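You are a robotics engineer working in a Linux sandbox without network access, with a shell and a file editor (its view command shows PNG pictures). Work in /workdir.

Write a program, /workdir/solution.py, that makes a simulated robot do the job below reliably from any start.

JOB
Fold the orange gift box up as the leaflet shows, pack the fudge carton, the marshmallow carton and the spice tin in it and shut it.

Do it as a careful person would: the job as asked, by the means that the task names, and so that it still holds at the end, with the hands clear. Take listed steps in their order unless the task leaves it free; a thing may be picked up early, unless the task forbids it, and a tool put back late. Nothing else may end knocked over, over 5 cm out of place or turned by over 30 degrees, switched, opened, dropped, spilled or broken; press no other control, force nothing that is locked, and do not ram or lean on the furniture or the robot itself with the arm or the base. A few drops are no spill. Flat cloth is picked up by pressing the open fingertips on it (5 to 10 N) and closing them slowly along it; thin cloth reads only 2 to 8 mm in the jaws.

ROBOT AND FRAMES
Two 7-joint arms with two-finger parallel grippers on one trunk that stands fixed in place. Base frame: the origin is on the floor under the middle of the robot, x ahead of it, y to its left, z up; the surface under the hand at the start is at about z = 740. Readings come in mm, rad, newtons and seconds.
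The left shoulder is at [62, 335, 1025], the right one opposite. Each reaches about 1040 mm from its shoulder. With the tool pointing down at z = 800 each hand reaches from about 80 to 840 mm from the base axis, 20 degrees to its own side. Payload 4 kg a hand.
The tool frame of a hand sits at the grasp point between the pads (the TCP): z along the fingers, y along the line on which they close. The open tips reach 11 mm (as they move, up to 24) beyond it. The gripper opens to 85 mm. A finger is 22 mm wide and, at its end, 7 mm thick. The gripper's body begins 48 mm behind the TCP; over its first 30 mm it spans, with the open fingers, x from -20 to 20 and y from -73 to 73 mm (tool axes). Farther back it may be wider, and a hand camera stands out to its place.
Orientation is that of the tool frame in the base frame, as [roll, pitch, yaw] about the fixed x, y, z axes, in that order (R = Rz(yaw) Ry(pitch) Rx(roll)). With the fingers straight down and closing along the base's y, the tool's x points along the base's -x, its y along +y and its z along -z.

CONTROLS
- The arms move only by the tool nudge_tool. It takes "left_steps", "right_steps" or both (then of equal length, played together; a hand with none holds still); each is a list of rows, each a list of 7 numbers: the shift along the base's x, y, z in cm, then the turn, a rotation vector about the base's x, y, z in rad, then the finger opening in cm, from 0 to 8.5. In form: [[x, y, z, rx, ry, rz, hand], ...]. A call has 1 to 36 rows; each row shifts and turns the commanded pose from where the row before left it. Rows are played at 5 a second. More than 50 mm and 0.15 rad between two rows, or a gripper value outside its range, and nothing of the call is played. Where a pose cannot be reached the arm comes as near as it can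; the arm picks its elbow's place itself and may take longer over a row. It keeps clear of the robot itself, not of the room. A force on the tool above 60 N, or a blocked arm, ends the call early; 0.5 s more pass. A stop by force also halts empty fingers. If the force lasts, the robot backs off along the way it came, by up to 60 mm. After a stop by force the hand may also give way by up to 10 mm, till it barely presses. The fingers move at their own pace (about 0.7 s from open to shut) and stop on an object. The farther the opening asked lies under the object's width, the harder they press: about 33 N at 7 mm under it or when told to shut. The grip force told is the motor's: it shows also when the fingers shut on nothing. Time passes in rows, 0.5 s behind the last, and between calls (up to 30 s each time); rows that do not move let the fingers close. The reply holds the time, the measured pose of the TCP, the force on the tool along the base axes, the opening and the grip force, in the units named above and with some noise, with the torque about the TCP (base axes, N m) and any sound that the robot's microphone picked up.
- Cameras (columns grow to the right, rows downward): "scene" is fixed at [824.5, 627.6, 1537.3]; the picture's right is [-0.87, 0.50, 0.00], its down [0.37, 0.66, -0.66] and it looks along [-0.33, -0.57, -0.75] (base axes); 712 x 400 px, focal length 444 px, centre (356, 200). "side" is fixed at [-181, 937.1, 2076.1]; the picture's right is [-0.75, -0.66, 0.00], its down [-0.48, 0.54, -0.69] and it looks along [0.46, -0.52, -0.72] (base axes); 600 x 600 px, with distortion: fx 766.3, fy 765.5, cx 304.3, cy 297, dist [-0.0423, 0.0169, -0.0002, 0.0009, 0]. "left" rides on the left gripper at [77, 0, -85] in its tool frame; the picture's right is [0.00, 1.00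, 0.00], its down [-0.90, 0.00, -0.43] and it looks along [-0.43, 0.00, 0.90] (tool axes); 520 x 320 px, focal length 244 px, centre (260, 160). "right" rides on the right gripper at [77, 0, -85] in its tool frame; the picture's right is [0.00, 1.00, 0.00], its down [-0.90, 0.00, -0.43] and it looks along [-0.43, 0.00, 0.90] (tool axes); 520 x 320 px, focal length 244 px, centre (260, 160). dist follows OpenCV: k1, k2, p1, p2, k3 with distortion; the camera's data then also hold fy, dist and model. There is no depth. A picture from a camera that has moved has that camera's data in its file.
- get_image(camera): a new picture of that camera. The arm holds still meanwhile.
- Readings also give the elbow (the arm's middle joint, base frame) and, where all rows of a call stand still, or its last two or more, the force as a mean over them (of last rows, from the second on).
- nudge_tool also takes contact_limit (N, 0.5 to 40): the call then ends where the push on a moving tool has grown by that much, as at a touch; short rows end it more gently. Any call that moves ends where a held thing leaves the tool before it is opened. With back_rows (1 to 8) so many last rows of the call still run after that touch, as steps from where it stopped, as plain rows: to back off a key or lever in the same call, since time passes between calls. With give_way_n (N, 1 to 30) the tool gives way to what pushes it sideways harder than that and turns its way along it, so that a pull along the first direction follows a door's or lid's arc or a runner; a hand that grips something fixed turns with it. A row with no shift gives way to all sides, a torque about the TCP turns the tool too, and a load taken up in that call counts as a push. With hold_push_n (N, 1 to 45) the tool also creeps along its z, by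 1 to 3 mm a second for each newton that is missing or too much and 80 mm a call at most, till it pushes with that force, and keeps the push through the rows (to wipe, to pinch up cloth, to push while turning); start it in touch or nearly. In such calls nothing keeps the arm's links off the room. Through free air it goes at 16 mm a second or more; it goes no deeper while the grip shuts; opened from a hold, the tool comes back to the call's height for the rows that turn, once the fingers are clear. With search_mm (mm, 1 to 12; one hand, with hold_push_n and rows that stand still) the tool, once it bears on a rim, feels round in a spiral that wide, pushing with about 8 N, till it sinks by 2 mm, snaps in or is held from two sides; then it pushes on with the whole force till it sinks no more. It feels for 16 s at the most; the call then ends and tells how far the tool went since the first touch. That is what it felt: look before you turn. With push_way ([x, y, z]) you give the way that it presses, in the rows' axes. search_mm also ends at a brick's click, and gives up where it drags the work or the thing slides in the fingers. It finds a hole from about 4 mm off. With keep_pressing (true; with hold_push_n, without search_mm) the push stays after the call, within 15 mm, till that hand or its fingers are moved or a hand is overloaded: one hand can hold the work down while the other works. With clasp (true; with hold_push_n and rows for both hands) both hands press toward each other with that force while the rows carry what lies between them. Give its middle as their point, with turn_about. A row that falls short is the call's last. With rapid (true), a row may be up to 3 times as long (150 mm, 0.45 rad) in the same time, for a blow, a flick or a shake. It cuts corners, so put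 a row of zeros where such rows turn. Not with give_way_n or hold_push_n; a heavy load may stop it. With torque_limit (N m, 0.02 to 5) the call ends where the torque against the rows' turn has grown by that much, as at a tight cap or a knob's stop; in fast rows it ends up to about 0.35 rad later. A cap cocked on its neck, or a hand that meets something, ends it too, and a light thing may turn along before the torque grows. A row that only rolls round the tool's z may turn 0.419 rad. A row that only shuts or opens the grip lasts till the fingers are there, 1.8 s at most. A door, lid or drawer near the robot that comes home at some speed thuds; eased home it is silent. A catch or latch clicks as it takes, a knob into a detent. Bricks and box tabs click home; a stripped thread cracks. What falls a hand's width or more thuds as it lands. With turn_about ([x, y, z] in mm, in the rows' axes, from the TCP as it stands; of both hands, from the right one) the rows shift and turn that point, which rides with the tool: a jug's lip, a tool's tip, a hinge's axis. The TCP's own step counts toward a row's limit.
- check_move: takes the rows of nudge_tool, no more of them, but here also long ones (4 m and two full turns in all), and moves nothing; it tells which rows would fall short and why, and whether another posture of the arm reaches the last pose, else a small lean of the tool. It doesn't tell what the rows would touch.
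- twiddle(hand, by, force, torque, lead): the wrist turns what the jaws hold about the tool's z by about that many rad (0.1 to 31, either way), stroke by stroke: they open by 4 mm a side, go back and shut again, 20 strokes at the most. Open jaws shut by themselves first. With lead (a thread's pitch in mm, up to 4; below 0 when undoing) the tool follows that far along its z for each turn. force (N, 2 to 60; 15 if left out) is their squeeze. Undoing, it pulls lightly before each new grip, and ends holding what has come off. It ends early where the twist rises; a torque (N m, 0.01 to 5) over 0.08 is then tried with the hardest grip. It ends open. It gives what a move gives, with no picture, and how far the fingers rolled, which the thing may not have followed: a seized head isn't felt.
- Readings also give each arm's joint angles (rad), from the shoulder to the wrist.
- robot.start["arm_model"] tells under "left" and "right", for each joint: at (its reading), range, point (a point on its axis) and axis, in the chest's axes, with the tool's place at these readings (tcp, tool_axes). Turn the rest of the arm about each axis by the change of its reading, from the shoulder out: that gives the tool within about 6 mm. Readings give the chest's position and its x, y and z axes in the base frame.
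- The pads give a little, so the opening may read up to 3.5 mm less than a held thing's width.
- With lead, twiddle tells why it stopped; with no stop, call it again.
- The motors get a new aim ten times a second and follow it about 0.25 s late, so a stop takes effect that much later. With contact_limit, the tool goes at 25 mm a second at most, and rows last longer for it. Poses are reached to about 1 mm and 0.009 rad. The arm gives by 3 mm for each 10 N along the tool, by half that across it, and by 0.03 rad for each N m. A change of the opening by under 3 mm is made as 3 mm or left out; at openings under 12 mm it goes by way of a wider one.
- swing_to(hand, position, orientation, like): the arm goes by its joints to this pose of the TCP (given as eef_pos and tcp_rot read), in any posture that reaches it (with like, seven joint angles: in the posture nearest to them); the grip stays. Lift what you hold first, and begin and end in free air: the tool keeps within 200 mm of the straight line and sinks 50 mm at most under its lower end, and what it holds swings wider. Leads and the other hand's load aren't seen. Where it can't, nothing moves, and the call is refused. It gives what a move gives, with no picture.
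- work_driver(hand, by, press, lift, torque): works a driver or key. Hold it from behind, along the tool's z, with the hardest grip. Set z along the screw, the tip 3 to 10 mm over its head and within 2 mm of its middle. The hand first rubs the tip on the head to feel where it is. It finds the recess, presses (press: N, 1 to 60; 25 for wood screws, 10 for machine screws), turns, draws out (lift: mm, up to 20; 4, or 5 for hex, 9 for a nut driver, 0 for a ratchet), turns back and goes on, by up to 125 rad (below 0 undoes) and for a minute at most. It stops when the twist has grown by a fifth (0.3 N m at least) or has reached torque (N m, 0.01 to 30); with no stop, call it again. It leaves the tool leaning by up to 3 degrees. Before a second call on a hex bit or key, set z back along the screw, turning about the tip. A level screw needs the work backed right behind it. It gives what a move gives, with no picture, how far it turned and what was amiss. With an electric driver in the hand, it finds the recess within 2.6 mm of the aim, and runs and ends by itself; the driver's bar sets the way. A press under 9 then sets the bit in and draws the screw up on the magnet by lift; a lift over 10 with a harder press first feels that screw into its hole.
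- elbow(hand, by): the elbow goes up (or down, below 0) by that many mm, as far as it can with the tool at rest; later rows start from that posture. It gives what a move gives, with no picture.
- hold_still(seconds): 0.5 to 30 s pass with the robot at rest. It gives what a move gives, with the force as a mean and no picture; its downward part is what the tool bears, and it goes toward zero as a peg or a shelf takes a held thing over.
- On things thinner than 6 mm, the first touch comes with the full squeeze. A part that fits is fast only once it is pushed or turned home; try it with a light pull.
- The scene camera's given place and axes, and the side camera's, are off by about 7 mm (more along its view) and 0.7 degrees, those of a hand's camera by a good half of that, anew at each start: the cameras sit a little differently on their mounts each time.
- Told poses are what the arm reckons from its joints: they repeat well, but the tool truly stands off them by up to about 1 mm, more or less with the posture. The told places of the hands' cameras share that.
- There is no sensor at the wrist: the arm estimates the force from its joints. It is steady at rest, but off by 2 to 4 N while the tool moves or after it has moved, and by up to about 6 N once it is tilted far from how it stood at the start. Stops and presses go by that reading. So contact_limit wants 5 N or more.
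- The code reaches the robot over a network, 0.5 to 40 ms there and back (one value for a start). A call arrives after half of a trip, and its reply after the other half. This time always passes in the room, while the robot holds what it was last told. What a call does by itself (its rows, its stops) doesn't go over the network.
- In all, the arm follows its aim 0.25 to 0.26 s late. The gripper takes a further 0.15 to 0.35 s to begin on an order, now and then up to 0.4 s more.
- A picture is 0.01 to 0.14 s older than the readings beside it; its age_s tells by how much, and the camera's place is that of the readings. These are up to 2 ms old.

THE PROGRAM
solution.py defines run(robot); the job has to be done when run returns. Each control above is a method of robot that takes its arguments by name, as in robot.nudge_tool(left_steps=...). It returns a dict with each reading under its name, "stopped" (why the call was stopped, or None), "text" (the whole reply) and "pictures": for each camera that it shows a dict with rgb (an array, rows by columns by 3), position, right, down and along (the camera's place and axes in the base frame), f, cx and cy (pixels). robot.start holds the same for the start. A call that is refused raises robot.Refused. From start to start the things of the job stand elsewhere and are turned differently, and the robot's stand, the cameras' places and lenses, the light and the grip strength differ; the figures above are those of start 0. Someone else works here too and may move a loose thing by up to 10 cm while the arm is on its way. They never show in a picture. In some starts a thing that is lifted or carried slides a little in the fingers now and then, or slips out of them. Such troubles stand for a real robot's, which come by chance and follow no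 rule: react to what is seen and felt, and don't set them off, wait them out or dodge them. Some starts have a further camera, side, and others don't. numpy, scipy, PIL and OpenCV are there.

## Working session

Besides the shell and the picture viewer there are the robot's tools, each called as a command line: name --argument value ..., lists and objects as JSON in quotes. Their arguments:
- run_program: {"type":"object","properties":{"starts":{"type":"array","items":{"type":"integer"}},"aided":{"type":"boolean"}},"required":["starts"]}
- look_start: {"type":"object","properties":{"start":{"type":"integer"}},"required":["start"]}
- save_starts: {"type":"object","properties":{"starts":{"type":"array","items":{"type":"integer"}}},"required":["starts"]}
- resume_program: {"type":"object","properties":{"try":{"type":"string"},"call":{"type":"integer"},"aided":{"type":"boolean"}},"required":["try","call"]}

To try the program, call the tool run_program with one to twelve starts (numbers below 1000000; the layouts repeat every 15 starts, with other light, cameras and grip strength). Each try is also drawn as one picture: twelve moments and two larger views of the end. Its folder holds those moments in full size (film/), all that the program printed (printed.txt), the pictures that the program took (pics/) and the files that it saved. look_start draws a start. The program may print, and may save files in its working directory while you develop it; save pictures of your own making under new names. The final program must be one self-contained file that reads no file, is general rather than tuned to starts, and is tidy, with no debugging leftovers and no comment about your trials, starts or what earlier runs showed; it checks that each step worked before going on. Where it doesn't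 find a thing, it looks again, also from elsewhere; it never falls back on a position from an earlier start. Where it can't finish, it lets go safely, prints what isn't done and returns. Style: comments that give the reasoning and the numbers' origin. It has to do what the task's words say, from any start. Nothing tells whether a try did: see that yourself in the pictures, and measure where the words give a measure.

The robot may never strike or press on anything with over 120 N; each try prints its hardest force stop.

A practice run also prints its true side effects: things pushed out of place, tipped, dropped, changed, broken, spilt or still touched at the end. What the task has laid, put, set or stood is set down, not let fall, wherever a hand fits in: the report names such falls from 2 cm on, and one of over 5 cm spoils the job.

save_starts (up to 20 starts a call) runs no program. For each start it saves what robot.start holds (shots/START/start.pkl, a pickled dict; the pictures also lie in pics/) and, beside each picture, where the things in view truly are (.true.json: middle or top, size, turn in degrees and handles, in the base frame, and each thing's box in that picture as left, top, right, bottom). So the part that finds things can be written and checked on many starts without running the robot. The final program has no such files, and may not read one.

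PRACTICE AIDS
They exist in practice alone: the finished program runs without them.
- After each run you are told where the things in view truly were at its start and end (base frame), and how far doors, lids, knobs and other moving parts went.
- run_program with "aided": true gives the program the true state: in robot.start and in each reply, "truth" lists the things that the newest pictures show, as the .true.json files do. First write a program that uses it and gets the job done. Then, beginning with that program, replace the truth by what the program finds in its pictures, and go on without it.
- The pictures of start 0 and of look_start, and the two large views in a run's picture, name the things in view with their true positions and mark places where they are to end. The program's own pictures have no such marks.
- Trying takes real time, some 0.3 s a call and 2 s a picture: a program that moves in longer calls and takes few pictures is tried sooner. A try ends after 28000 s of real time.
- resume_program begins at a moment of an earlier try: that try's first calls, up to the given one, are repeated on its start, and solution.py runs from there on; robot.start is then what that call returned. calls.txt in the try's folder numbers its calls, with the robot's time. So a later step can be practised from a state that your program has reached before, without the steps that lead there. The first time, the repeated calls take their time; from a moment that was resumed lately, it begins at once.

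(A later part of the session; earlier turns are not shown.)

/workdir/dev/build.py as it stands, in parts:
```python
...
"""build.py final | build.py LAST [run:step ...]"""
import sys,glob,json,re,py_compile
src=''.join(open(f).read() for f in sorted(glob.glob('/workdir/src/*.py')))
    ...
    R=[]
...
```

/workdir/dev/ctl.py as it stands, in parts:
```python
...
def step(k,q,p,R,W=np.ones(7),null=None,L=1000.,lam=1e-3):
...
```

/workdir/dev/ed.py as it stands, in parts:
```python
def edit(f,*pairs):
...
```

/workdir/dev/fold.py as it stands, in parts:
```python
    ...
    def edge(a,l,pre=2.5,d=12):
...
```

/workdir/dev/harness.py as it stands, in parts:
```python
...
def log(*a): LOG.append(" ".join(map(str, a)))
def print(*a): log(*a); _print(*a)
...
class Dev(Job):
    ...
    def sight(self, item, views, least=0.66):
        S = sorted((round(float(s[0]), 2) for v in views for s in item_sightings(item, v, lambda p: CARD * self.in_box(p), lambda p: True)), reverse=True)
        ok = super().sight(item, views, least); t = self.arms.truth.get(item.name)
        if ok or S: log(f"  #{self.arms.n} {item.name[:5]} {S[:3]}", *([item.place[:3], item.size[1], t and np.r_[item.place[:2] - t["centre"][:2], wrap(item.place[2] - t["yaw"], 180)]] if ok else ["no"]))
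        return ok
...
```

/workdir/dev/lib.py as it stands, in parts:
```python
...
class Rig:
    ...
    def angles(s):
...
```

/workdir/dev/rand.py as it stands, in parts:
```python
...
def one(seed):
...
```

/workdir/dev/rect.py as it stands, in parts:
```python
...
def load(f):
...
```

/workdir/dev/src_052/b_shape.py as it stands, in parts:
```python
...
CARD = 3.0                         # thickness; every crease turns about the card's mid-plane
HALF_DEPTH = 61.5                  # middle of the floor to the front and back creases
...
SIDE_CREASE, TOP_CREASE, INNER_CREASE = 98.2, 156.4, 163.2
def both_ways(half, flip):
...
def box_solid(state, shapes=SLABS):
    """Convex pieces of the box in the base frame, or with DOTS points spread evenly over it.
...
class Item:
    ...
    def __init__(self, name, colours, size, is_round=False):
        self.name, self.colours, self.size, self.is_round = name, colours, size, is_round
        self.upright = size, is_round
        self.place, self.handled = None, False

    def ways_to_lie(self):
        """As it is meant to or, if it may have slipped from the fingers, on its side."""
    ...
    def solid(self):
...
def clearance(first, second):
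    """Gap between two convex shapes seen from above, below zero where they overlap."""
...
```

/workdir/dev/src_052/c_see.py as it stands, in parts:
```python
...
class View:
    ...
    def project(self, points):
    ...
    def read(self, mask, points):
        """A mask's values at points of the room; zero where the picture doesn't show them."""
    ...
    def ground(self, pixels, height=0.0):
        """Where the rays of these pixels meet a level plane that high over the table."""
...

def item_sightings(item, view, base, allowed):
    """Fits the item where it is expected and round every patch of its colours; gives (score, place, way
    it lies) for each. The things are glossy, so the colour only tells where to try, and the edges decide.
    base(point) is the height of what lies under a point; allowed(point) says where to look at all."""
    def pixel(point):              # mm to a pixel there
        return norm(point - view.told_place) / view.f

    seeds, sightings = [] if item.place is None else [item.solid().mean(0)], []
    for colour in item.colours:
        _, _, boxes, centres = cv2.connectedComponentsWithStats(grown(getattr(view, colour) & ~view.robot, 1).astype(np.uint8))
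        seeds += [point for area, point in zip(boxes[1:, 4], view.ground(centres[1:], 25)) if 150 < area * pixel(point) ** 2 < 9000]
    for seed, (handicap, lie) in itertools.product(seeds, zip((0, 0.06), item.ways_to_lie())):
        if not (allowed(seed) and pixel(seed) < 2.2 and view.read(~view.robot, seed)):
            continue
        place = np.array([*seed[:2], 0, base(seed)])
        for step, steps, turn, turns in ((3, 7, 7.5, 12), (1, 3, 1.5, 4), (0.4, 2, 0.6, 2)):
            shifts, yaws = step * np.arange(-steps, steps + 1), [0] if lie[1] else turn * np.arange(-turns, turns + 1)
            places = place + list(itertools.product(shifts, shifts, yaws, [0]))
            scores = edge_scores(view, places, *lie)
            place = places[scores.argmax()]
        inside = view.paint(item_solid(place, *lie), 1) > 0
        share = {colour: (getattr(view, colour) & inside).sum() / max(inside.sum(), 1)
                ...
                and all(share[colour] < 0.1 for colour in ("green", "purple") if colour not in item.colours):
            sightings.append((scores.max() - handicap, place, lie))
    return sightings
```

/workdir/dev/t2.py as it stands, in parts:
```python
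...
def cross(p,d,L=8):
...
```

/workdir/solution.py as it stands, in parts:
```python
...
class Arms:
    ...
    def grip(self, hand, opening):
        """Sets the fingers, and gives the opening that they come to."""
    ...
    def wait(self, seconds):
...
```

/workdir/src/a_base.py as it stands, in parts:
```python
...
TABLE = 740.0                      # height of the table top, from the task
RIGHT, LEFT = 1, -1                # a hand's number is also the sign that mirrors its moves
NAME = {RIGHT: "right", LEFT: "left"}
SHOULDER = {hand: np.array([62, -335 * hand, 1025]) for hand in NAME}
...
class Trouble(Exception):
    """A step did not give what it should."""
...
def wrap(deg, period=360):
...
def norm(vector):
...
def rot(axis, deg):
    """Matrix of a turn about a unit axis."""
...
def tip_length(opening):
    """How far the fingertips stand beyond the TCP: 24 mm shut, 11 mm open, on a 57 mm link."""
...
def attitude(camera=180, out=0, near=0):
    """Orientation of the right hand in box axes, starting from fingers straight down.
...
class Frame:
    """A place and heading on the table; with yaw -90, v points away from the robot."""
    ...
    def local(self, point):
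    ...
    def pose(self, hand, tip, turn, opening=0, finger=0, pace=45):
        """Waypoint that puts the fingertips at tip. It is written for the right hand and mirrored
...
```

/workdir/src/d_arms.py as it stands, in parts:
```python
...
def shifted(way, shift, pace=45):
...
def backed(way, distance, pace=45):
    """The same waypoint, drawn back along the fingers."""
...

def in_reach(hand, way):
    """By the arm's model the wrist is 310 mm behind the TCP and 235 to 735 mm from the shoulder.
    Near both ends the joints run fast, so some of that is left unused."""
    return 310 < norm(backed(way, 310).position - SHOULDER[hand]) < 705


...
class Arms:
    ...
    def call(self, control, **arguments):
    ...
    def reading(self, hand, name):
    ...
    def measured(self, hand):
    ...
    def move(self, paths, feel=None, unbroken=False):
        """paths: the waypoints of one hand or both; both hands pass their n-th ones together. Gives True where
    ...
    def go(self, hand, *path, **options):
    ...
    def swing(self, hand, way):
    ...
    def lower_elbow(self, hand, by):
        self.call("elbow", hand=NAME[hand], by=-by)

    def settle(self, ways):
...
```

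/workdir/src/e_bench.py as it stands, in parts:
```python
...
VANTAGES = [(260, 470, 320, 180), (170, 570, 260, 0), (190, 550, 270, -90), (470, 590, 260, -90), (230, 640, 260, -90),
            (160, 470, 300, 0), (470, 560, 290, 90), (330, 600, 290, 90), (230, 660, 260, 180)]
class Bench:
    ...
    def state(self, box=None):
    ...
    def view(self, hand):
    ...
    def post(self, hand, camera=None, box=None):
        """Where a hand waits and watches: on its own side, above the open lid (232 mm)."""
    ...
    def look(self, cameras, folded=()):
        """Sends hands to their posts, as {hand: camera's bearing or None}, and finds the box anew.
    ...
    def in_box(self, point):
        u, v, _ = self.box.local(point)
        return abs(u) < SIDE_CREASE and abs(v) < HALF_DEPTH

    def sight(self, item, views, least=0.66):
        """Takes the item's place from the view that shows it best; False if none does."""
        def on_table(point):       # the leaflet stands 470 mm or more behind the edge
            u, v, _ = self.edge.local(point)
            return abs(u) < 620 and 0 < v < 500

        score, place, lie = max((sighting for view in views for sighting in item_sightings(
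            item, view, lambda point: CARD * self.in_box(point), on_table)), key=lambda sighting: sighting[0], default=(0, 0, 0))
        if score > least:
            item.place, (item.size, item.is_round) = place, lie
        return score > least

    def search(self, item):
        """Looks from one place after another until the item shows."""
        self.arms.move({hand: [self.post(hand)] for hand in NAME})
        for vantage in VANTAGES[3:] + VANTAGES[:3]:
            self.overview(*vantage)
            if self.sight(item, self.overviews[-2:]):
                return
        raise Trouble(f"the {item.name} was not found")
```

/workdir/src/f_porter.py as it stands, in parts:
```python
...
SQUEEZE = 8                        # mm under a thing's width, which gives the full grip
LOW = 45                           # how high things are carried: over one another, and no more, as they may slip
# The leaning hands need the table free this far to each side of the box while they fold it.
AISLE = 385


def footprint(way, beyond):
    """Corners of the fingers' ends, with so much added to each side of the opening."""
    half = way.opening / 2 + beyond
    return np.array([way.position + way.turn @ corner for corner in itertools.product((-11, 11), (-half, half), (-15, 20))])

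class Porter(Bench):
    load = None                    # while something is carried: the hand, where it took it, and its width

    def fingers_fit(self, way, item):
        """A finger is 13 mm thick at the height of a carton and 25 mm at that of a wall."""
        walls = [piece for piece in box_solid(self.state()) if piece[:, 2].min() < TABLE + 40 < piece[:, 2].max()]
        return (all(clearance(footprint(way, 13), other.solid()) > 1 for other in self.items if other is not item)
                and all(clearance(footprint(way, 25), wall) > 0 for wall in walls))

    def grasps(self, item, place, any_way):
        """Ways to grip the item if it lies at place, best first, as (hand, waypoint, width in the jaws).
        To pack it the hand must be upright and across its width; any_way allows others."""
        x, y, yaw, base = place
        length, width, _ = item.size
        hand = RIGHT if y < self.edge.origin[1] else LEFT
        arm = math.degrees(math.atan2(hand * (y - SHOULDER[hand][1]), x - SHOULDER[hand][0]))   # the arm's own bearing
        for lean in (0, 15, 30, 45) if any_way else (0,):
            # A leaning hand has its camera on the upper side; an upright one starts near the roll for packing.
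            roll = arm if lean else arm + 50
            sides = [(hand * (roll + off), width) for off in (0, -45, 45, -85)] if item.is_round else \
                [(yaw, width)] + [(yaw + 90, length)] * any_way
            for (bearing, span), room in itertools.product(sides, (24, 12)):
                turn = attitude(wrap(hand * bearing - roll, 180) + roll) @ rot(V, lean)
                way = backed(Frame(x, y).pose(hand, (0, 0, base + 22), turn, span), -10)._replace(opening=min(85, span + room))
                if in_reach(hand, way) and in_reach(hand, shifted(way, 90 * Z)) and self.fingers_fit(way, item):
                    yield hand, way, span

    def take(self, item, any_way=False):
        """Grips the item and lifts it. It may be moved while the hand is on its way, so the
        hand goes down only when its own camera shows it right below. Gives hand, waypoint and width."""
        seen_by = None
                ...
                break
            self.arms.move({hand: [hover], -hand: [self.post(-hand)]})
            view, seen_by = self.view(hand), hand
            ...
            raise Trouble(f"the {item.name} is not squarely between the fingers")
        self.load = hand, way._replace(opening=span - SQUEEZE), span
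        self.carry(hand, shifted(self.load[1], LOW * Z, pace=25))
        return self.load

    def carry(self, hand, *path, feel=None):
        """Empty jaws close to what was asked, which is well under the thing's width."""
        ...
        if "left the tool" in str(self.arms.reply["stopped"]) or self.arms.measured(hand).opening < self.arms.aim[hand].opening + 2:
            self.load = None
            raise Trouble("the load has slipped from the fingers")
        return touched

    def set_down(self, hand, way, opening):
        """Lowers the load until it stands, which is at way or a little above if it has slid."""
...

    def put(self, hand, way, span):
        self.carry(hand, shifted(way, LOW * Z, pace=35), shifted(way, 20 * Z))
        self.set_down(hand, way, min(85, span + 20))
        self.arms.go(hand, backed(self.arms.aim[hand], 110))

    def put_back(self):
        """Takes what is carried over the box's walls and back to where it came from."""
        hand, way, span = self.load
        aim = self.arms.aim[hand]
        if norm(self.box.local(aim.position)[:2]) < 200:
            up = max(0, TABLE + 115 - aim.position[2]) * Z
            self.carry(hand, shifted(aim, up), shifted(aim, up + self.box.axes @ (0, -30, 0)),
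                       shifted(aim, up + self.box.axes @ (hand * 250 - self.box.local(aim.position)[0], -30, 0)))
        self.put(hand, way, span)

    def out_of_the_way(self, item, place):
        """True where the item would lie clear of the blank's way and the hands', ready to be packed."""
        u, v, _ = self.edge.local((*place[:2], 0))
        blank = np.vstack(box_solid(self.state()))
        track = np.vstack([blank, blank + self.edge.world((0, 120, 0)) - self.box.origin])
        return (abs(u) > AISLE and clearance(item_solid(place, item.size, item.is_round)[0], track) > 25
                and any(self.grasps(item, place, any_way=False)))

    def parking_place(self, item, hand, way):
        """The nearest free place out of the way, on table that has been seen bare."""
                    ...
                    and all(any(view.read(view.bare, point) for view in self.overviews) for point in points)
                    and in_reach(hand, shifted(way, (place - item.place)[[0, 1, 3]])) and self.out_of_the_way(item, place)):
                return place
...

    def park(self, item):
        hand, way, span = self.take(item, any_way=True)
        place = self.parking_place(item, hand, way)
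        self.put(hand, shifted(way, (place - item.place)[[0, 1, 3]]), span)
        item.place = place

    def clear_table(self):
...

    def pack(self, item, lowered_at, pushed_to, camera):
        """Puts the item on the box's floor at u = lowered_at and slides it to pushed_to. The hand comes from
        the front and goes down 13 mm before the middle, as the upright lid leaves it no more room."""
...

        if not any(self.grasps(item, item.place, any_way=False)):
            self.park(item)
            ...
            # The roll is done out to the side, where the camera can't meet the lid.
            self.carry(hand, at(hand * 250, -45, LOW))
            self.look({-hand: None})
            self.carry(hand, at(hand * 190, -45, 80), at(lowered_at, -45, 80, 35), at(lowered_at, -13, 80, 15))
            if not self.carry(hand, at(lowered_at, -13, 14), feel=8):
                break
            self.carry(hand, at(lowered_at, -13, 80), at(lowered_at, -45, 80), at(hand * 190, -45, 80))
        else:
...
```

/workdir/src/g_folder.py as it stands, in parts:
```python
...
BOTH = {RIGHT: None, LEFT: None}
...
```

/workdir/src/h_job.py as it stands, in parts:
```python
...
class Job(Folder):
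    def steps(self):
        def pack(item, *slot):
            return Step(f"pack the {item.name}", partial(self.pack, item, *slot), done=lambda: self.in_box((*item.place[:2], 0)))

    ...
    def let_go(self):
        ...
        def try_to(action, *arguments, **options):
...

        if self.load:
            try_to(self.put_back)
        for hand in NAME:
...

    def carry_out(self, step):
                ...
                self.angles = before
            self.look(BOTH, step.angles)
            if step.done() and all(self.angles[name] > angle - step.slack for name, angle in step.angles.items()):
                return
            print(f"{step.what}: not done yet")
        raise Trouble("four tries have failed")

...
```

```bash
cd /workdir; cat > dev/t22.py <<'EOF'
import json,glob,sys,numpy as np
from scipy.spatial.transform import Rotation as R
def sw(j,h):
    s=int(h); S=np.array([62,-335*s,1025]); W=np.array(j['p'][h])-310*R.from_euler('xyz',j['r'][h]).as_matrix()[:,2]; ax=(W-S)/np.linalg.norm(W-S)
    up=np.array([0,0,1.])-ax*ax[2]; up/=np.linalg.norm(up); e=np.array(j['el'][h])-S
    return round(s*np.degrees(np.arctan2(e@np.cross(ax,up),e@up)))
for d in sorted(sum([glob.glob(f'runs/{a}*') for a in sys.argv[1:]],[])):
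    try: J=json.load(open(d+'/joints.json'))
    except: continue
    o=''
    for k,j in enumerate(J):
        if j['fn']=='lower_elbow':
            h='1' if j['args']['hand']=='right' else '-1'
            o+=f"  {j['args']['hand'][0]}{-j['args']['by']}: {sw(J[k-1],h)}->{sw(j,h)}->{sw(J[k+1],h)} ({J[k-1]['control'][:3]})"
    print(d[5:],o)
EOF
python dev/t22.py 052 054; cat dev/fast.py
```

```text
052_start60 
052_start62 
052_start65 
052_start66 
052_start69 
052_start71 
052_start73 
052_start74 
054_start61   l150: 11->70->23 (nud)  l100: 46->75->109 (nud)  r100: 18->59->89 (nud)
054_start63   l150: 2->67->22 (nud)  l100: 43->73->108 (nud)  r100: 17->60->90 (nud)
054_start67   l150: 12->67->27 (nud)  l100: 20->61->96 (nud)  r100: 18->61->92 (nud)
054_start68   l150: 33->82->22 (nud)  l100: 35->69->103 (nud)  r100: 20->63->94 (nud)
054_start70   l150: 10->69->29 (nud)  l100: 19->60->97 (nud)  r100: 17->60->89 (nud)
054_start72   l150: 8->69->17 (nud)  l100: 39->71->105 (nud)  r100: 18->61->90 (nud)
054_start75   l150: 5->68->26 (nud)  l100: 19->61->96 (nud)  r100: 17->60->91 (nud)
054_start79   l150: 15->71->18 (nud)  l100: 39->71->106 (nud)  r100: 19->60->90 (nud)
054_start80   l150: 1->-68->-140 (nud)  l150: 14->70->23 (nud)  l100: 46->77->110 (nud)  r100: 18->61->91 (nud)
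054_start81   l150: 25->78->20 (nud)  l100: 37->71->105 (nud)  r100: 18->62->92 (nud)
054_start83   l150: 33->83->23 (nud)  l100: 36->71->105 (nud)  r100: 13->60->91 (nud)
054_start85   l150: 11->70->28 (nud)  l100: 19->61->97 (nud)  r100: 14->58->89 (nud)
# kinematics only: min-norm controller as fitted to the logs, no pictures
import sys; ARG=sys.argv[1:]
src=open('/workdir/dev/mock.py').read(); exec(src[:src.index("IK='noik'")])
c=open('/workdir/dev/ctl.py').read(); exec(c[c.index('def step'):c.index('def replay')])
WALL=[630,705,722,735,845,812,765,822,805,735,680,685,760,712,718]
class Fast(Mock):
    def rep(s):
        r=super().rep()
        for h in NAME:
            p,R,P,A=s.kin[h].fk(s.q[h]); r[NAME[h]+'_elbow']=P[3]
        if 'set_tabs' in s.where():
            for n in NAME.values(): r[n+'_opening']=max(9,r[n+'_opening'])
        return r
    def where(s):
        st=[f.name for f in traceback.extract_stack() if f.filename=='<string>']; st=[n for n in st if n not in ('<module>','run','carry_out','call','move','go','grip','carry','rep','where','nudge_tool','swing_to','elbow','note','swing','<dictcomp>','<listcomp>')]
        return '/'.join(st[:2])
    def note(s,h,e=0):
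        k=s.kin[h]; q=s.q[h]; p,R,P,A=k.fk(q); m=np.minimum(q-k.rng[:,0],k.rng[:,1]-q); d=s.bad.setdefault((s.where(),NAME[h][0]),dict(y=0,m=9,j=0,e=0,j2=9,j6=9,z=2000))
        d['y']=max(d['y'],-h*P[3][1],-h*P[5][1]); d['e']=max(d['e'],e); d['j2']=min(d['j2'],q[1]); d['j6']=min(d['j6'],q[5]); d['z']=min(d['z'],P[3][2])
        if m.min()<d['m']: d['m'],d['j']=m.min(),m.argmin()+1
    def swing_to(s,hand,position,orientation,like):
        h=1 if hand=='right' else -1; s.w[h][:2]=np.array(position),Rot.from_euler('xyz',orientation).as_matrix(); q=np.array(like); old=s.q[h]
        for i in range(25): q=step(s.kin[h],q,*s.w[h][:2],null=lambda q,P,A:.4*(like-q))
        s.q[h]=q; s.note(h); s.swings.append(f"{s.where()}:{hand[0]}{abs(q-old).max():.1f}"); s.t+=3; return s.rep()
    def nudge_tool(s,left_steps=None,right_steps=None,contact_limit=None):
        for h,rows in ((1,right_steps),(-1,left_steps)):
            k=s.kin[h]; lo,hi=k.rng.T
            for r in rows or []:
                assert norm(r[:3])<=5 and norm(r[3:6])<=.15 and 0<=r[6]<=8.5 and len(rows)<=36
                w=s.w[h]; w[0]=w[0]+np.array(r[:3])*10; w[1]=Rot.from_rotvec(r[3:6]).as_matrix()@w[1]; w[2]=r[6]*10
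                s.q[h]=step(k,s.q[h],w[0],w[1],null=lambda q,P,A:-.5*((q-hi+.35).clip(0)+(q-lo-.35).clip(None,0)))
                p,R,*_=k.fk(s.q[h]); s.note(h,norm(p-w[0])+300*norm(Rot.from_matrix(R@w[1].T).as_rotvec()))
            if rows and TRACE and TRACE in s.where(): print(s.where(),NAME[h][0],s.q[h].round(1),k.fk(s.q[h])[2][3].round())
        s.t+=len(left_steps or right_steps)*.2+.5; r=s.rep()
        if 'noclick' not in ARG and any(x[0][6]==1.3 for x in (left_steps,right_steps) if x): r['text']+='\nheard: click'
        return r
    def elbow(s,hand,by):
        h=1 if hand=='right' else -1; k=s.kin[h]; z=k.fk(s.q[h])[2][3][2]+by
        for i in range(200):
            if k.fk(s.q[h])[2][3][2]<z: break
            s.q[h]=step(k,s.q[h],*s.w[h][:2],null=lambda q,P,A:.05*np.eye(7)[2]*np.sign(q[2]))
        s.note(h); return s.rep()
    def get_image(s,camera): s.pics+=1; return {'pictures':{camera:None},'text':'','stopped':None}
class Bare:
    bare=None
    def read(s,m,p): return abs(p[1])<650
class Blind(Job):
    def view(s,hand): s.arms.call('get_image',camera=NAME[hand]); return Bare()
    def locate(s,views,folded=()): return True
    def sight(s,item,views,least=0):
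        if item.place is None: t=s.arms.robot.T[item.name]; item.place=np.array([*t['centre'][:2],t['yaw'],0.])
        return True
    def survey(s):
        for h in NAME: s.arms.swing(h,ROOM.pose(h,VANTAGES[0][:3],attitude(VANTAGES[0][3])))
        for v in VANTAGES[:3]: s.overview(*v)
        b=s.arms.robot.T['orange gift box']; s.box=Frame(*b['centre'][:2],b['yaw']); s.edge=Frame(XE[s.arms.robot.n],0)
    def locked(s,*a): return True
TRACE=next((a[2:] for a in ARG if a.startswith('t=')),None)
def one(n):
    r=Fast(n); r.swings=[]; Blind(r).run(); return n,r.t,r.calls,r.swings,r.bad
if __name__=='__main__':
    from multiprocessing import Pool
    N=[int(a) for a in ARG if a.isdigit()] or range(15); A={}
    for n,t,c,sw,bad in (Pool(2).map(one,N) if len(N)>1 else map(one,N)):
        print(n,'t',round(t),'calls',c,len(sw),'swings',[x for x in sw[2:] if float(x[-3:])>1.3] if 'v' not in ARG else sw)
        for k,d in bad.items():
            f=[]
            if d['y']>(560 if k[1]=='r' else 700): f.append(f"y{d['y']:.0f}")
            if d['e']>1: f.append(f"ERR{d['e']:.0f}")
            if d['m']<.12: f.append(f"j{d['j']}lim{d['m']:.2f}")
            if d['j2']<0: f.append('j2flip')
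            if d['j6']<0: f.append('j6flip')
            if d['z']<930: f.append(f"z{d['z']:.0f}")
            if f: A.setdefault(k,[]).append(f"{n}:"+','.join(f))
    for k,v in A.items(): print(k,' '.join(v))
```

```bash
cd /workdir; grep -l "slipped" runs/*/log.txt; for f in $(grep -l "slipped" runs/*/log.txt); do d=$(dirname $f); python - <<EOF
import json,re,numpy as np
L=open('$d/log.txt').read().splitlines(); J={j['n']:j for j in json.load(open('$d/joints.json'))}
for i,l in enumerate(L):
    if 'slipped' in l:
        m=re.search(r'#(\d+)',L[i-1]); n=int(m.group(1)); print('$d',L[i-1][:90])
        for k in range(n-7,n+1):
            if k in J:
                j=J[k]; h='1' if 'right' in L[i-1] else '-1'
                print('   ',k,j['fn'],round(j['t'],1),np.round(j['p'][h]),j['o'][h],len(j['args'].get('left_steps') or j['args'].get('right_steps') or []))
EOF
done
```

```text
runs/047_start55/log.txt
runs/052_start62/log.txt
runs/052_start74/log.txt
runs/054_start67/log.txt
runs/047_start55   #317 pack:894 TEXT ['stopped in row 8 (left hand): the held thing left the tool; the com
    311 take 628.6 [548. 399. 885.] 85.1 5
    313 take 632.8 [546. 400. 815.] 66.6 2
    314 take 634.9 [546. 400. 775.] 66.6 1
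    315 take 637.1 [546. 400. 775.] 41.9 1
    316 take 638.0 [546. 400. 820.] 41.9 2
    317 pack 640.1 [496. 331. 823.] 33.9 11
runs/052_start62   #42 put:829 TEXT ['stopped in row 5 (right hand): the held thing left the tool; the comm
    35 put 99.0 [ 547. -110. 1006.] 0.0 3
    36 take 101.2 [ 602. -184.  883.] 85.2 8
    38 take 106.3 [ 602. -184.  813.] 73.2 2
    39 take 108.5 [ 602. -184.  773.] 73.2 1
    40 take 110.2 [ 602. -184.  773.] 48.8 1
    41 take 111.2 [ 601. -185.  818.] 48.8 2
    42 put 112.7 [ 600. -332.  818.] 41.2 8
runs/052_start74   #326 pack:894 TEXT ['stopped in row 10 (left hand): the held thing left the tool; the co
    320 take 662.1 [486. 406. 882.] 85.2 24
    322 take 667.7 [487. 406. 813.] 66.0 2
    323 take 669.8 [487. 407. 772.] 66.0 1
    324 take 671.9 [487. 407. 773.] 41.7 1
    325 take 672.8 [486. 407. 817.] 41.7 2
    326 pack 675.2 [481. 353. 819.] 31.2 28
runs/054_start67   #20 take:817 TEXT ['stopped in row 2 (left hand): the held thing left the tool; the comm
    15 take 50.1 [486. 184. 884.] 85.0 27
    17 take 54.3 [487. 184. 814.] 65.9 2
    18 take 56.4 [487. 184. 774.] 65.9 1
    19 take 58.4 [486. 184. 775.] 42.1 1
    20 take 59.6 [487. 184. 820.] 33.1 2
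runs/054_start67   #335 pack:906 TEXT ['stopped in row 3 (left hand): the held thing left the tool; the com
    328 take 685.3 [489. 399. 814.] 66.3 2
    329 take 687.4 [489. 400. 774.] 66.3 1
    330 take 689.2 [489. 400. 774.] 42.1 1
    331 take 690.1 [489. 401. 819.] 42.1 2
    332 pack 692.1 [472. 248. 821.] 42.1 7
    333 settle 692.8 [472. 249. 822.] 42.1 1
    335 pack 694.4 [475. 165. 856.] 34.3 10
```

```bash
cd /workdir; cat dev/ed.py dev/exp.sh; cp -r src dev/src_054
python - <<'EOF'
import sys; sys.path.insert(0,'/workdir/dev')
from ed import edit
edit('src/d_arms.py',
('''def in_reach(hand, way):
    """By the arm's model the wrist is 310 mm behind the TCP and 235 to 735 mm from the shoulder.
    Near both ends the joints run fast, so some of that is left unused."""
    return 310 < norm(backed(way, 310).position - SHOULDER[hand]) < 705
''','''def arm_line(hand, way):
    """From the shoulder to the wrist, which by the arm's model is 310 mm behind the TCP."""
    return backed(way, 310).position - SHOULDER[hand]


def in_reach(hand, way, spare=0):
    """The arm spans 235 to 735 mm. Near both ends the joints run fast, so some of that is left unused."""
    return 310 + spare < norm(arm_line(hand, way)) < 705 - spare
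'''),
('''        self.call("elbow", hand=NAME[hand], by=-by)
''','''        """The elbow goes down on the side to which it already leans, and that has to be the outer one."""
        def outward():
            across = np.cross(arm_line(hand, self.aim[hand]), hand * Z)
            return (self.reading(hand, "elbow") - SHOULDER[hand]) @ across / norm(across)

        if outward() < 35:
            self.swing(hand, self.aim[hand])
        self.call("elbow", hand=NAME[hand], by=-by)
        if outward() < 0:
            raise Trouble("the elbow has gone inward")
'''))
edit('src/f_porter.py',
('''    def grasps(self, item, place, any_way):''','''    def grasps(self, item, place, any_way=False, spare=0):'''),
('''if in_reach(hand, way) and in_reach(hand, shifted(way, 90 * Z)) and self.fingers_fit(way, item):''',
 '''if all(in_reach(hand, shifted(way, up * Z), spare) for up in (0, 90)) and self.fingers_fit(way, item):'''),
('''    def out_of_the_way(self, item, place):
        """True where the item would lie clear of the blank's way and the hands', ready to be packed."""
''','''    def out_of_the_way(self, item, place, spare=8):
        """True where the item would lie clear of the blank's way and the hands', ready to be packed.
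        No two sightings agree to the millimetre, so that has to hold with something to spare."""
'''),
('''track) > 25
                and any(self.grasps(item, place, any_way=False)))''','''track) > 17 + spare
                and any(self.grasps(item, place, spare=spare)))'''),
('''and self.out_of_the_way(item, place)):''','''and self.out_of_the_way(item, place, 16)):'''),
('''        if not any(self.grasps(item, item.place, any_way=False)):''','''        if not any(self.grasps(item, item.place, spare=4)):'''),
)
EOF
python dev/build.py final; python dev/fast.py 2>&1 | tail -30; python dev/rand.py 0 40 pack 2>&1 | tail
```

```text
def edit(f,*pairs):
    f='/workdir/'+f; s=open(f).read()
    for a,b in pairs:
        assert s.count(a)==1,(a,s.count(a))
        s=s.replace(a,b)
    open(f,'w').write(s)
#!/bin/bash
cd /workdir; (cat src/*.py; echo "LAST=0;MAXFAIL=2;RESUME=[]"; cat dev/harness.py; cat dev/expbase.py; cat $1) > solution.py; python -m py_compile solution.py
The box is folded, packed and shut.
The box is folded, packed and shut.
The box is folded, packed and shut.
The box is folded, packed and shut.
The box is folded, packed and shut.
The box is folded, packed and shut.
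The box is folded, packed and shut.
The box is folded, packed and shut.
0 t 627 calls 300 15 swings []
1 t 634 calls 308 14 swings []
2 t 667 calls 318 18 swings []
3 t 640 calls 307 16 swings []
4 t 610 calls 295 10 swings []
5 t 634 calls 305 14 swings []
6 t 615 calls 304 10 swings []
7 t 652 calls 307 16 swings ['outer_wall/to_edge:l1.4']
8 t 618 calls 304 10 swings []
9 t 627 calls 300 15 swings []
10 t 653 calls 316 16 swings []
11 t 624 calls 297 12 swings []
12 t 623 calls 300 15 swings []
13 t 638 calls 297 15 swings []
14 t 653 calls 309 18 swings []
('lift_back', 'r') 0:j6flip 1:j6flip 2:j6flip 3:j6flip 4:j6flip 5:j6flip 7:j6flip 9:j6flip 10:j6flip 11:j6flip 12:j6flip 13:j6flip 14:j6flip
('inner_wall', 'r') 0:y561 1:y562 2:y562 3:y562 4:y562 5:y562 7:y565 9:y562 10:y561 11:y562 12:y562 13:y562 14:y562
('inner_wall', 'l') 0:z911 1:z926 2:z912 3:z925 5:z927 7:z895 9:z910 10:z896 11:z899 13:z904 14:z908
('back_wall', 'l') 7:ERR2 10:ERR2 11:ERR2
('outer_wall/to_edge', 'l') 7:j2flip 10:j2flip 11:j2flip
('outer_wall', 'r') 7:j4lim0.08 10:j4lim0.11
('inner_wall/to_distance', 'l') 7:j2flip 10:j2flip 11:j2flip
strokes [ 0 27 13]
```

```bash
cd /workdir; cat dev/expbase.py; ls dev; for s in 61 63 70 72; do grep -E "^STEP 1[1-4]" runs/054_start$s/log.txt; done; cat dev/mont.py
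```

```text
def angles_now(j, cams=("scene",), tag=""):
    for c in cams: j.arms.call("get_image", camera=c)
    T = j.arms.truth; b = T.get("orange gift box")
    o = " ".join(f"{short(n)}{T[tname(n)]['now']:.0f}" for n in CREASES if tname(n) in T and T[tname(n)]["n"] > j.arms.n - len(cams) and abs(T[tname(n)].get("now", 0)) > 5)
    print(tag, b and (b["centre"], b["yaw"]), o, *[f"{NAME[h][0]} z{j.arms.reading(h, 'eef_pos')[2]:.1f} f{j.arms.reading(h, 'force').round()} o{j.arms.reading(h, 'opening'):.0f}" for h in NAME], "clicks", j.arms.clicks)
S38.py
S45.py
S46.py
S53.py
build.py
col.py
core.py
ctl.py
e1.py
e10.py
e2.py
e3.py
e4.py
e5.py
e6.py
e7.py
e8.py
e9.py
ed.py
exp.sh
expbase.py
fast.py
fold.py
fold_old.py
harness.py
items2.py
jf.py
jl.py
kin.py
layouts.py
lib.py
m1.py
m2.py
m3.py
m4.py
m5.py
m6.py
mk.sh
mock.py
mont.py
off.py
opt.py
rand.py
rect.py
src_041
src_052
src_054
t1.py
t10.py
t11.py
t12.py
t13.py
t14.py
t15.py
t16.py
t17.py
t2.py
t20.py
t21.py
t22.py
t3.py
t4.py
t5.py
t6.py
t7.py
t8.py
t9.py
x1.py
x2.py
x3.py
x4.py
x5.py
x6.py
STEP 11 pack the fudge carton #289 t=602.70 real=1442
STEP 12 pack the marshmallow carton #308 t=643.30 real=1538
STEP 13 pack the spice tin #328 t=690.10 real=1647
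STEP 14 fold the tuck flap #347 t=734.50 real=1752
STEP 11 pack the fudge carton #289 t=606.70 real=1477
STEP 12 pack the marshmallow carton #308 t=647.30 real=1571
STEP 13 pack the spice tin #327 t=686.20 real=1666
STEP 14 fold the tuck flap #346 t=728.30 real=1763
STEP 11 pack the fudge carton #304 t=641.30 real=1534
STEP 12 pack the marshmallow carton #323 t=679.00 real=1626
STEP 13 pack the spice tin #342 t=721.20 real=1725
STEP 14 fold the tuck flap #361 t=758.50 real=1807
STEP 11 pack the fudge carton #276 t=577.20 real=1392
STEP 12 pack the marshmallow carton #295 t=621.40 real=1490
STEP 13 pack the spice tin #314 t=661.20 real=1577
STEP 14 fold the tuck flap #333 t=698.30 real=1666
import sys
from PIL import Image, ImageDraw
# usage: mont.py out cols scale files...
out,cols,sc=sys.argv[1],int(sys.argv[2]),float(sys.argv[3]); fs=sys.argv[4:]
ims=[Image.open(f).convert('RGB') for f in fs]
ims=[i.resize((int(i.width*sc),int(i.height*sc)),Image.LANCZOS) for i in ims]
w=max(i.width for i in ims);h=max(i.height for i in ims)
W=Image.new('RGB',(w*cols,h*((len(ims)+cols-1)//cols)))
for k,(i,f) in enumerate(zip(ims,fs)):
    ImageDraw.Draw(i).text((3,3),f.split('/')[-1],fill=(0,255,255)); W.paste(i,((k%cols)*w,(k//cols)*h))
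W.save(out)
```

```bash
cd /workdir; python - <<'EOF'
import sys; sys.path.insert(0,'/workdir/dev')
from ed import edit
edit('src/b_shape.py',
('''        self.place, self.handled = None, False
''','''        self.place, self.handled, self.lost = None, False, False
'''))
edit('src/c_see.py',
('''def item_sightings(item, view, base, allowed):''','''def item_sightings(item, view, supports):'''),
('''    base(point) is the height of what lies under a point; allowed(point) says where to look at all."""''',
 '''    supports(point) lists the heights at which it could lie there."""'''),
('''    for seed, (handicap, lie) in itertools.product(seeds, zip((0, 0.06), item.ways_to_lie())):
        if not (allowed(seed) and pixel(seed) < 2.2 and view.read(~view.robot, seed)):
            continue
        place = np.array([*seed[:2], 0, base(seed)])
''','''    starts = [(*view.ground(view.project(seed), base + 22)[:2], 0, base) for seed in seeds
              if pixel(seed) < 2.2 and view.read(~view.robot, seed) for base in supports(seed)]
    for place, lie in itertools.product(np.array(starts), item.ways_to_lie()):
'''),
('''            sightings.append((scores.max() - handicap, place, lie))''',
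 '''            unlikely = (lie != item.upright) + (place[3] > CARD)
            sightings.append((scores.max() - 0.06 * unlikely, place, lie))'''),
)
edit('src/c_see.py',
('''            unlikely = (lie != item.upright) + (place[3] > CARD)
''','''            unlikely = sum([lie != item.upright, place[3] > CARD])
'''))
edit('src/e_bench.py',
('''        u, v, _ = self.box.local(point)
        return abs(u) < SIDE_CREASE and abs(v) < HALF_DEPTH
''','''        u, v, _ = self.box.local((*point[:2], 0))
        return abs(u) < SIDE_CREASE and abs(v) < HALF_DEPTH

    def packed(self):
        return [item for item in self.items if item.place[3] == CARD and self.in_box(item.place)]
'''),
('''        def on_table(point):       # the leaflet stands 470 mm or more behind the edge
            u, v, _ = self.edge.local(point)
            return abs(u) < 620 and 0 < v < 500

        score, place, lie = max((sighting for view in views for sighting in item_sightings(
            item, view, lambda point: CARD * self.in_box(point), on_table)), key=lambda sighting: sighting[0], default=(0, 0, 0))
        if score > least:
            item.place, (item.size, item.is_round) = place, lie
''','''        def supports(point):
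            if item.handled and self.in_box(point):                   # it may have slipped onto another
                return [CARD] + [CARD + other.size[2] for other in self.packed() if other is not item]
            u, v, _ = self.edge.local(point)
            return [0] * bool(abs(u) < 620 and 0 < v < 500)           # the leaflet stands 470 mm or more behind the edge

        score, place, lie = max((sighting for view in views for sighting in item_sightings(item, view, supports)),
                                key=lambda sighting: sighting[0], default=(0, 0, 0))
        if score > least:
            item.place, (item.size, item.is_round), item.lost = place, lie, False
'''),
('''        self.arms.move({hand: [self.post(hand)] for hand in NAME})
        for vantage in VANTAGES[3:] + VANTAGES[:3]:
''','''        self.arms.move({hand: [self.post(hand)] for hand in NAME})
        if self.sight(item, [self.view(hand) for hand in NAME]):
            return
        for vantage in VANTAGES[3:] + VANTAGES[:3]:
'''))
edit('src/f_porter.py',
('''AISLE = 385

''','''AISLE = 385
# The hand's outline in its own axes: camera, open knuckles and the box on its back.
BODY = np.array(both_ways([(95, 25, -90), (20, 75, -40), (-20, 75, -40), (-52, 30, -90)], (1, -1, 1)))

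Load = namedtuple("Load", "item hand way span")    # what is carried, where it was taken, and its width in the jaws

'''),
('''    load = None                    # while something is carried: the hand, where it took it, and its width

    def fingers_fit(self, way, item):
        """A finger is 13 mm thick at the height of a carton and 25 mm at that of a wall."""
        walls = [piece for piece in box_solid(self.state()) if piece[:, 2].min() < TABLE + 40 < piece[:, 2].max()]
        return (all(clearance(footprint(way, 13), other.solid()) > 1 for other in self.items if other is not item)
                and all(clearance(footprint(way, 25), wall) > 0 for wall in walls))
''','''    load = None

    def hand_fits(self, way, item):
        """A finger is 7 mm thick at its tip and 25 mm thick 50 mm farther up. The whole hand must clear what is taller."""
        tip = backed(way, -tip_length(way.opening)).position[2]
        for piece in box_solid(self.state()) + [other.solid() for other in self.items if other is not item]:
            rise = piece[:, 2].max() - tip
            if rise > 0 and clearance(footprint(way, 7 + 0.36 * rise) if rise < 55 else way.position + BODY @ way.turn.T, piece) < 0:
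                return False
        return True

    def way_out(self, hand, way):
        """Waypoints from in the folded box, or close by it, up over its walls and out to the hand's side."""
        u, v, z = self.box.local(way.position)
        if math.hypot(u, v) > 200 or not self.angles["front"] > 45:
            return []
        return [shifted(way, self.box.axes @ (aside, 0, max(0, 118 - z)), 35) for aside in (0, hand * 250 - u)]
'''),
('''            for (bearing, span), room in itertools.product(sides, (24, 12)):
                turn = attitude(wrap(hand * bearing - roll, 180) + roll) @ rot(V, lean)
                way = backed(Frame(x, y).pose(hand, (0, 0, base + 22), turn, span), -10)._replace(opening=min(85, span + room))
                if all(in_reach(hand, shifted(way, up * Z), spare) for up in (0, 90)) and self.fingers_fit(way, item):
''','''            for (bearing, span), room, flip in itertools.product(sides, (24, 12), (0, 180)):
                camera = wrap(hand * bearing - roll, 180) + roll + flip
                way = Frame(x, y).pose(hand, (0, 0, base + 22), attitude(camera) @ rot(V, lean), span)
                way = backed(way, -10)._replace(opening=min(85, span + room))
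                if (not (flip and (lean or camera > 205)) and self.hand_fits(way, item)
                        and all(in_reach(hand, shifted(way, up * Z), spare) for up in (0, 90))):
'''),
('''Gives hand, waypoint and width."""''','''"""'''),
('''right below. """''','''right below."""'''),
('''            self.arms.move({hand: [hover], -hand: [self.post(-hand)]})''','''            self.arms.move({hand: [*self.way_out(hand, hover)[1:], hover], -hand: [self.post(-hand)]})'''),
('''        self.load = hand, way._replace(opening=span - SQUEEZE), span
        self.carry(hand, shifted(self.load[1], LOW * Z, pace=25))
        return self.load
''','''        way = self.arms.aim[hand]
        self.load = Load(item, hand, way, span)
        self.carry(hand, shifted(way, LOW * Z, pace=25), *self.way_out(hand, way))
        return self.load
'''),
('''            self.load = None
            raise Trouble("the load has slipped from the fingers")
''','''            item, self.load = self.load.item, None
            item.place[:2], item.lost = self.arms.measured(hand).position[:2], True
            raise Trouble(f"the {item.name} has slipped from the fingers")
'''),
('''    def put(self, hand, way, span):
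        self.carry(hand, shifted(way, LOW * Z, pace=35), shifted(way, 20 * Z))
        self.set_down(hand, way, min(85, span + 20))
        self.arms.go(hand, backed(self.arms.aim[hand], 110))

    def put_back(self):
        """Takes what is carried over the box's walls and back to where it came from."""
        hand, way, span = self.load
        aim = self.arms.aim[hand]
        if norm(self.box.local(aim.position)[:2]) < 200:
            up = max(0, TABLE + 115 - aim.position[2]) * Z
            self.carry(hand, shifted(aim, up), shifted(aim, up + self.box.axes @ (0, -30, 0)),
                       shifted(aim, up + self.box.axes @ (hand * 250 - self.box.local(aim.position)[0], -30, 0)))
        self.put(hand, way, span)
''','''    def put(self, place):
        """Sets the load down, turned as it was when it was taken."""
        item, hand, way, span = self.load
        way = shifted(way, (place - item.place)[[0, 1, 3]])
        self.carry(hand, *self.way_out(hand, self.arms.aim[hand]), shifted(way, LOW * Z, pace=35), shifted(way, 20 * Z))
        self.set_down(hand, way, min(85, span + 20))
        item.place = place
        self.arms.go(hand, backed(self.arms.aim[hand], 110))
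'''),
('''        hand, way, span = self.take(item, any_way=True)
        place = self.parking_place(item, hand, way)
        self.put(hand, shifted(way, (place - item.place)[[0, 1, 3]]), span)
        item.place = place
''','''        _, hand, way, _ = self.take(item, any_way=True)
        self.put(self.parking_place(item, hand, way))
'''),
('''    def pack(self, item, lowered_at, pushed_to, camera):
''','''    def make_room(self, limit):
        """Whatever has slipped into the box may lie anywhere. Shut tips push it to the left of u = limit."""
        def at(u, z, pace=45):     # no nearer the lid, for the knuckles' sake
            return self.box.pose(RIGHT, (u, np.clip(self.box.local(item.solid())[:, 1].mean(), -30, -10), z), attitude(90), pace=pace)

        for item in self.packed():
            if self.box.local(item.solid())[:, 0].max() > limit:
                self.arms.go(RIGHT, self.post(RIGHT, 90), at(68, 120), at(68, 70))
                if not self.arms.go(RIGHT, at(68, 15), feel=8):
                    self.arms.go(RIGHT, at(limit + 4, 15, 10), at(limit + 12, 20))
                self.arms.go(RIGHT, shifted(self.arms.aim[RIGHT], 110 * Z))
                self.search(item)

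    def pack(self, item, lowered_at, pushed_to, camera):
'''),
('''        if not any(self.grasps(item, item.place, spare=4)):
            self.park(item)
        hand, _, span = self.take(item)
''','''        self.make_room(lowered_at - item.size[1] / 2 - (10 if camera == 180 else 1))
        if not any(self.grasps(item, item.place, spare=4)):
            self.park(item)
        _, hand, _, span = self.take(item)
'''),
('''            self.carry(hand, at(hand * 250, -45, LOW))''','''            self.carry(hand, at(hand * 250, -45, LOW))'''),
('''            self.carry(hand, at(hand * 190, -45, 80), at(lowered_at, -45, 80, 35), at(lowered_at, -13, 80, 15))''',
 '''            self.carry(hand, at(hand * 190, -20, 80), at(lowered_at, -20, 80, 35), at(lowered_at, -13, 80, 15))'''),
('''            self.carry(hand, at(lowered_at, -13, 80), at(lowered_at, -45, 80), at(hand * 190, -45, 80))''',
 '''            self.carry(hand, *self.way_out(hand, self.arms.aim[hand]))'''),
)
edit('src/h_job.py',
('''done=lambda: self.in_box((*item.place[:2], 0)))''','''done=lambda: item in self.packed())'''),
('''            try_to(self.put_back)''','''            try_to(self.put, self.load.item.place)'''),
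('''            self.look(BOTH, step.angles)
''','''            self.look(BOTH, step.angles)
            for item in self.items:
                if item.lost:
                    self.search(item)
'''))
edit('dev/harness.py',('''item_sightings(item, v, lambda p: CARD * self.in_box(p), lambda p: True))''','''item_sightings(item, v, lambda p: [CARD * self.in_box(p)]))'''),
('''[item.place[:3], item.size[1]''','''[item.place, item.size[1]'''))
edit('dev/fast.py',('''t['yaw'],0.])
''','''t['yaw'],0.])
        item.lost=False
'''))
EOF
python dev/build.py final; python dev/fast.py 0 6 7 2>&1 | tail -12; python dev/rand.py 0 30 pack 2>&1 | tail; sed -n 1,140p src/f_porter.py
```

```text
The box is folded, packed and shut.
The box is folded, packed and shut.
0 t 625 calls 300 15 swings []
6 t 614 calls 304 10 swings []
7 t 651 calls 307 16 swings ['outer_wall/to_edge:l1.4']
('lift_back', 'r') 0:j6flip 7:j6flip
('inner_wall', 'r') 0:y561 7:y565
('inner_wall', 'l') 0:z911 7:z895
('back_wall', 'l') 7:ERR2
('outer_wall/to_edge', 'l') 7:j2flip
('outer_wall', 'r') 7:j4lim0.08
('inner_wall/to_distance', 'l') 7:j2flip
strokes [ 0 21  9]

# ---------------------------------------------------------------------------------------------
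# Carrying the things to be packed.

SQUEEZE = 8                        # mm under a thing's width, which gives the full grip
LOW = 45                           # how high things are carried: over one another, and no more, as they may slip
# The leaning hands need the table free this far to each side of the box while they fold it.
AISLE = 385
# The hand's outline in its own axes: camera, open knuckles and the box on its back.
BODY = np.array(both_ways([(95, 25, -90), (20, 75, -40), (-20, 75, -40), (-52, 30, -90)], (1, -1, 1)))

Load = namedtuple("Load", "item hand way span")    # what is carried, where it was taken, and its width in the jaws


def footprint(way, beyond):
    """Corners of the fingers' ends, with so much added to each side of the opening."""
    half = way.opening / 2 + beyond
    return np.array([way.position + way.turn @ corner for corner in itertools.product((-11, 11), (-half, half), (-15, 20))])


class Porter(Bench):
    load = None

    def hand_fits(self, way, item):
        """A finger is 7 mm thick at its tip and 25 mm thick 50 mm farther up. The whole hand must clear what is taller."""
        tip = backed(way, -tip_length(way.opening)).position[2]
        for piece in box_solid(self.state()) + [other.solid() for other in self.items if other is not item]:
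            rise = piece[:, 2].max() - tip
            if rise > 0 and clearance(footprint(way, 7 + 0.36 * rise) if rise < 55 else way.position + BODY @ way.turn.T, piece) < 0:
                return False
        return True

    def way_out(self, hand, way):
        """Waypoints from in the folded box, or close by it, up over its walls and out to the hand's side."""
        u, v, z = self.box.local(way.position)
        if math.hypot(u, v) > 200 or not self.angles["front"] > 45:
            return []
        return [shifted(way, self.box.axes @ (aside, 0, max(0, 118 - z)), 35) for aside in (0, hand * 250 - u)]

    def grasps(self, item, place, any_way=False, spare=0):
        """Ways to grip the item if it lies at place, best first, as (hand, waypoint, width in the jaws).
        To pack it the hand must be upright and across its width; any_way allows others."""
        x, y, yaw, base = place
        length, width, _ = item.size
        hand = RIGHT if y < self.edge.origin[1] else LEFT
        arm = math.degrees(math.atan2(hand * (y - SHOULDER[hand][1]), x - SHOULDER[hand][0]))   # the arm's own bearing
        for lean in (0, 15, 30, 45) if any_way else (0,):
            # A leaning hand has its camera on the upper side; an upright one starts near the roll for packing.
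            roll = arm if lean else arm + 50
            sides = [(hand * (roll + off), width) for off in (0, -45, 45, -85)] if item.is_round else \
                [(yaw, width)] + [(yaw + 90, length)] * any_way
            for (bearing, span), room, flip in itertools.product(sides, (24, 12), (0, 180)):
                camera = wrap(hand * bearing - roll, 180) + roll + flip
                way = Frame(x, y).pose(hand, (0, 0, base + 22), attitude(camera) @ rot(V, lean), span)
                way = backed(way, -10)._replace(opening=min(85, span + room))
                if (not (flip and (lean or camera > 205)) and self.hand_fits(way, item)
                        and all(in_reach(hand, shifted(way, up * Z), spare) for up in (0, 90))):
                    yield hand, way, span

    def take(self, item, any_way=False):
        """Grips the item and lifts it. It may be moved while the hand is on its way, so the
        hand goes down only when its own camera shows it right below."""
        seen_by = None
        for _ in range(6):
            hand, way, span = next(self.grasps(item, item.place, any_way), (None,) * 3)
            if not hand:
                raise Trouble(f"there is no way to grip the {item.name}")
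            hover = backed(way, 110)._replace(opening=85)
            if seen_by == hand and rows_needed(hand, self.arms.aim[hand], hover._replace(pace=12)) == 1:
                break
            self.arms.move({hand: [*self.way_out(hand, hover)[1:], hover], -hand: [self.post(-hand)]})
            view, seen_by = self.view(hand), hand
            for other in self.items:
                if not self.sight(other, [view]) and other is item:
                    self.search(item)
                    seen_by = None
        else:
            raise Trouble(f"the {item.name} was not seen twice in one place")
        self.arms.go(hand, backed(way, 40))
        if self.arms.go(hand, way, feel=10):
            raise Trouble(f"the fingers met something on their way down to the {item.name}")
        item.handled = True
        if not span - 5.5 < self.arms.grip(hand, span - SQUEEZE) < span + 3:
            raise Trouble(f"the {item.name} is not squarely between the fingers")
        way = self.arms.aim[hand]
        self.load = Load(item, hand, way, span)
        self.carry(hand, shifted(way, LOW * Z, pace=25), *self.way_out(hand, way))
        return self.load

    def carry(self, hand, *path, feel=None):
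        """Empty jaws close to what was asked, which is well under the thing's width."""
        touched = self.arms.go(hand, *path, feel=feel, unbroken=True)
        if "left the tool" in str(self.arms.reply["stopped"]) or self.arms.measured(hand).opening < self.arms.aim[hand].opening + 2:
            item, self.load = self.load.item, None
            item.place[:2], item.lost = self.arms.measured(hand).position[:2], True
            raise Trouble(f"the {item.name} has slipped from the fingers")
        return touched

    def set_down(self, hand, way, opening):
        """Lowers the load until it stands, which is at way or a little above if it has slid."""
        self.carry(hand, shifted(way, -4 * Z, pace=3), feel=6)
        if self.arms.measured(hand).position[2] > way.position[2] + 18:
            raise Trouble("something is in the way of the load")
        self.arms.grip(hand, opening)
        self.load = None

    def put(self, place):
        """Sets the load down, turned as it was when it was taken."""
        item, hand, way, span = self.load
        way = shifted(way, (place - item.place)[[0, 1, 3]])
        self.carry(hand, *self.way_out(hand, self.arms.aim[hand]), shifted(way, LOW * Z, pace=35), shifted(way, 20 * Z))
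        self.set_down(hand, way, min(85, span + 20))
        item.place = place
        self.arms.go(hand, backed(self.arms.aim[hand], 110))

    def out_of_the_way(self, item, place, spare=8):
        """True where the item would lie clear of the blank's way and the hands', ready to be packed.
        No two sightings agree to the millimetre, so that has to hold with something to spare."""
        u, v, _ = self.edge.local((*place[:2], 0))
        blank = np.vstack(box_solid(self.state()))
        track = np.vstack([blank, blank + self.edge.world((0, 120, 0)) - self.box.origin])
        return (abs(u) > AISLE and clearance(item_solid(place, item.size, item.is_round)[0], track) > 17 + spare
                and any(self.grasps(item, place, spare=spare)))

    def parking_place(self, item, hand, way):
        """The nearest free place out of the way, on table that has been seen bare."""
        spots = [self.edge.world((hand * u, v, 0)) for u in range(AISLE + 15, 520, 15) for v in range(80, 400, 20)]
        disc = np.array([(reach * cos(a), reach * sin(a), 0) for reach in (20, 60) for a in range(0, 360, 45)])
        # 115 mm between two things leave room for open fingers whichever way they are turned.
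        for apart, spot in itertools.product((115, 95), sorted(spots, key=lambda spot: norm(spot[:2] - item.place[:2]))):
            place = np.array([*spot[:2], item.place[2], 0])
            points = [point for point in spot + disc if norm(point[:2] - item.place[:2]) > 60]
            if (all(norm(spot[:2] - other.place[:2]) > apart for other in self.items if other is not item)
                    and all(any(view.read(view.bare, point) for view in self.overviews) for point in points)
                    and in_reach(hand, shifted(way, (place - item.place)[[0, 1, 3]])) and self.out_of_the_way(item, place, 16)):
                return place
        raise Trouble(f"there is no free place for the {item.name}")

    def park(self, item):
        _, hand, way, _ = self.take(item, any_way=True)
```

```bash
cd /workdir; cat >> dev/harness.py <<'EOF'
_carry = Dev.carry
def carry(self, hand, *path, feel=None):
    name = self.load.item.name[:5]
    if len(path) == 3 and abs(abs(self.box.local(path[0].position)[0]) - 190) < 3 and DROPS.get(name):
        u = DROPS[name].pop(0)
        if u is not None:
            u0 = self.box.local(path[1].position)[0]; end = shifted(path[1], self.box.axes @ (u - u0, 0, 0), 35); o = end.opening
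            self.arms.go(hand, path[0], end, unbroken=True); self.arms.grip(hand, o + 12); self.arms.wait(1); self.arms.go(hand, shifted(self.arms.aim[hand], 25 * Z)); self.arms.grip(hand, o)
            for c in ("scene", NAME[hand]): self.arms.call("get_image", camera=c)
            t = self.arms.truth[self.load.item.name]
            print("DROP", name, u, "#", self.arms.n, "->", self.box.local(t["centre"]), "yaw", t.get("yaw"), "tilt", t.get("tilt"), "fresh", t["n"] >= self.arms.n - 1)
            path = [self.arms.aim[hand]]
    return _carry(self, hand, *path, feel=feel)
Dev.carry = carry
EOF
sed -i "s|MAXFAIL=2\\\\nRESUME|MAXFAIL=4\\\\nDROPS={os.environ.get(\"DROPS\",\"{}\")}\\\\nRESUME|; s|^import sys,glob|import os,sys,glob|" dev/build.py; sed -i 's/RESUME=\[\]"/RESUME=[];DROPS={}"/' dev/exp.sh
DROPS='{"marsh":[-40,12],"spice":[78]}' python dev/build.py 13 054_start72:11; grep -n "^DROPS" solution.py
```

```text
/workdir/runs/054_start72 call 276 t 577.2
1522:DROPS={"marsh":[-40,12],"spice":[78]}
```

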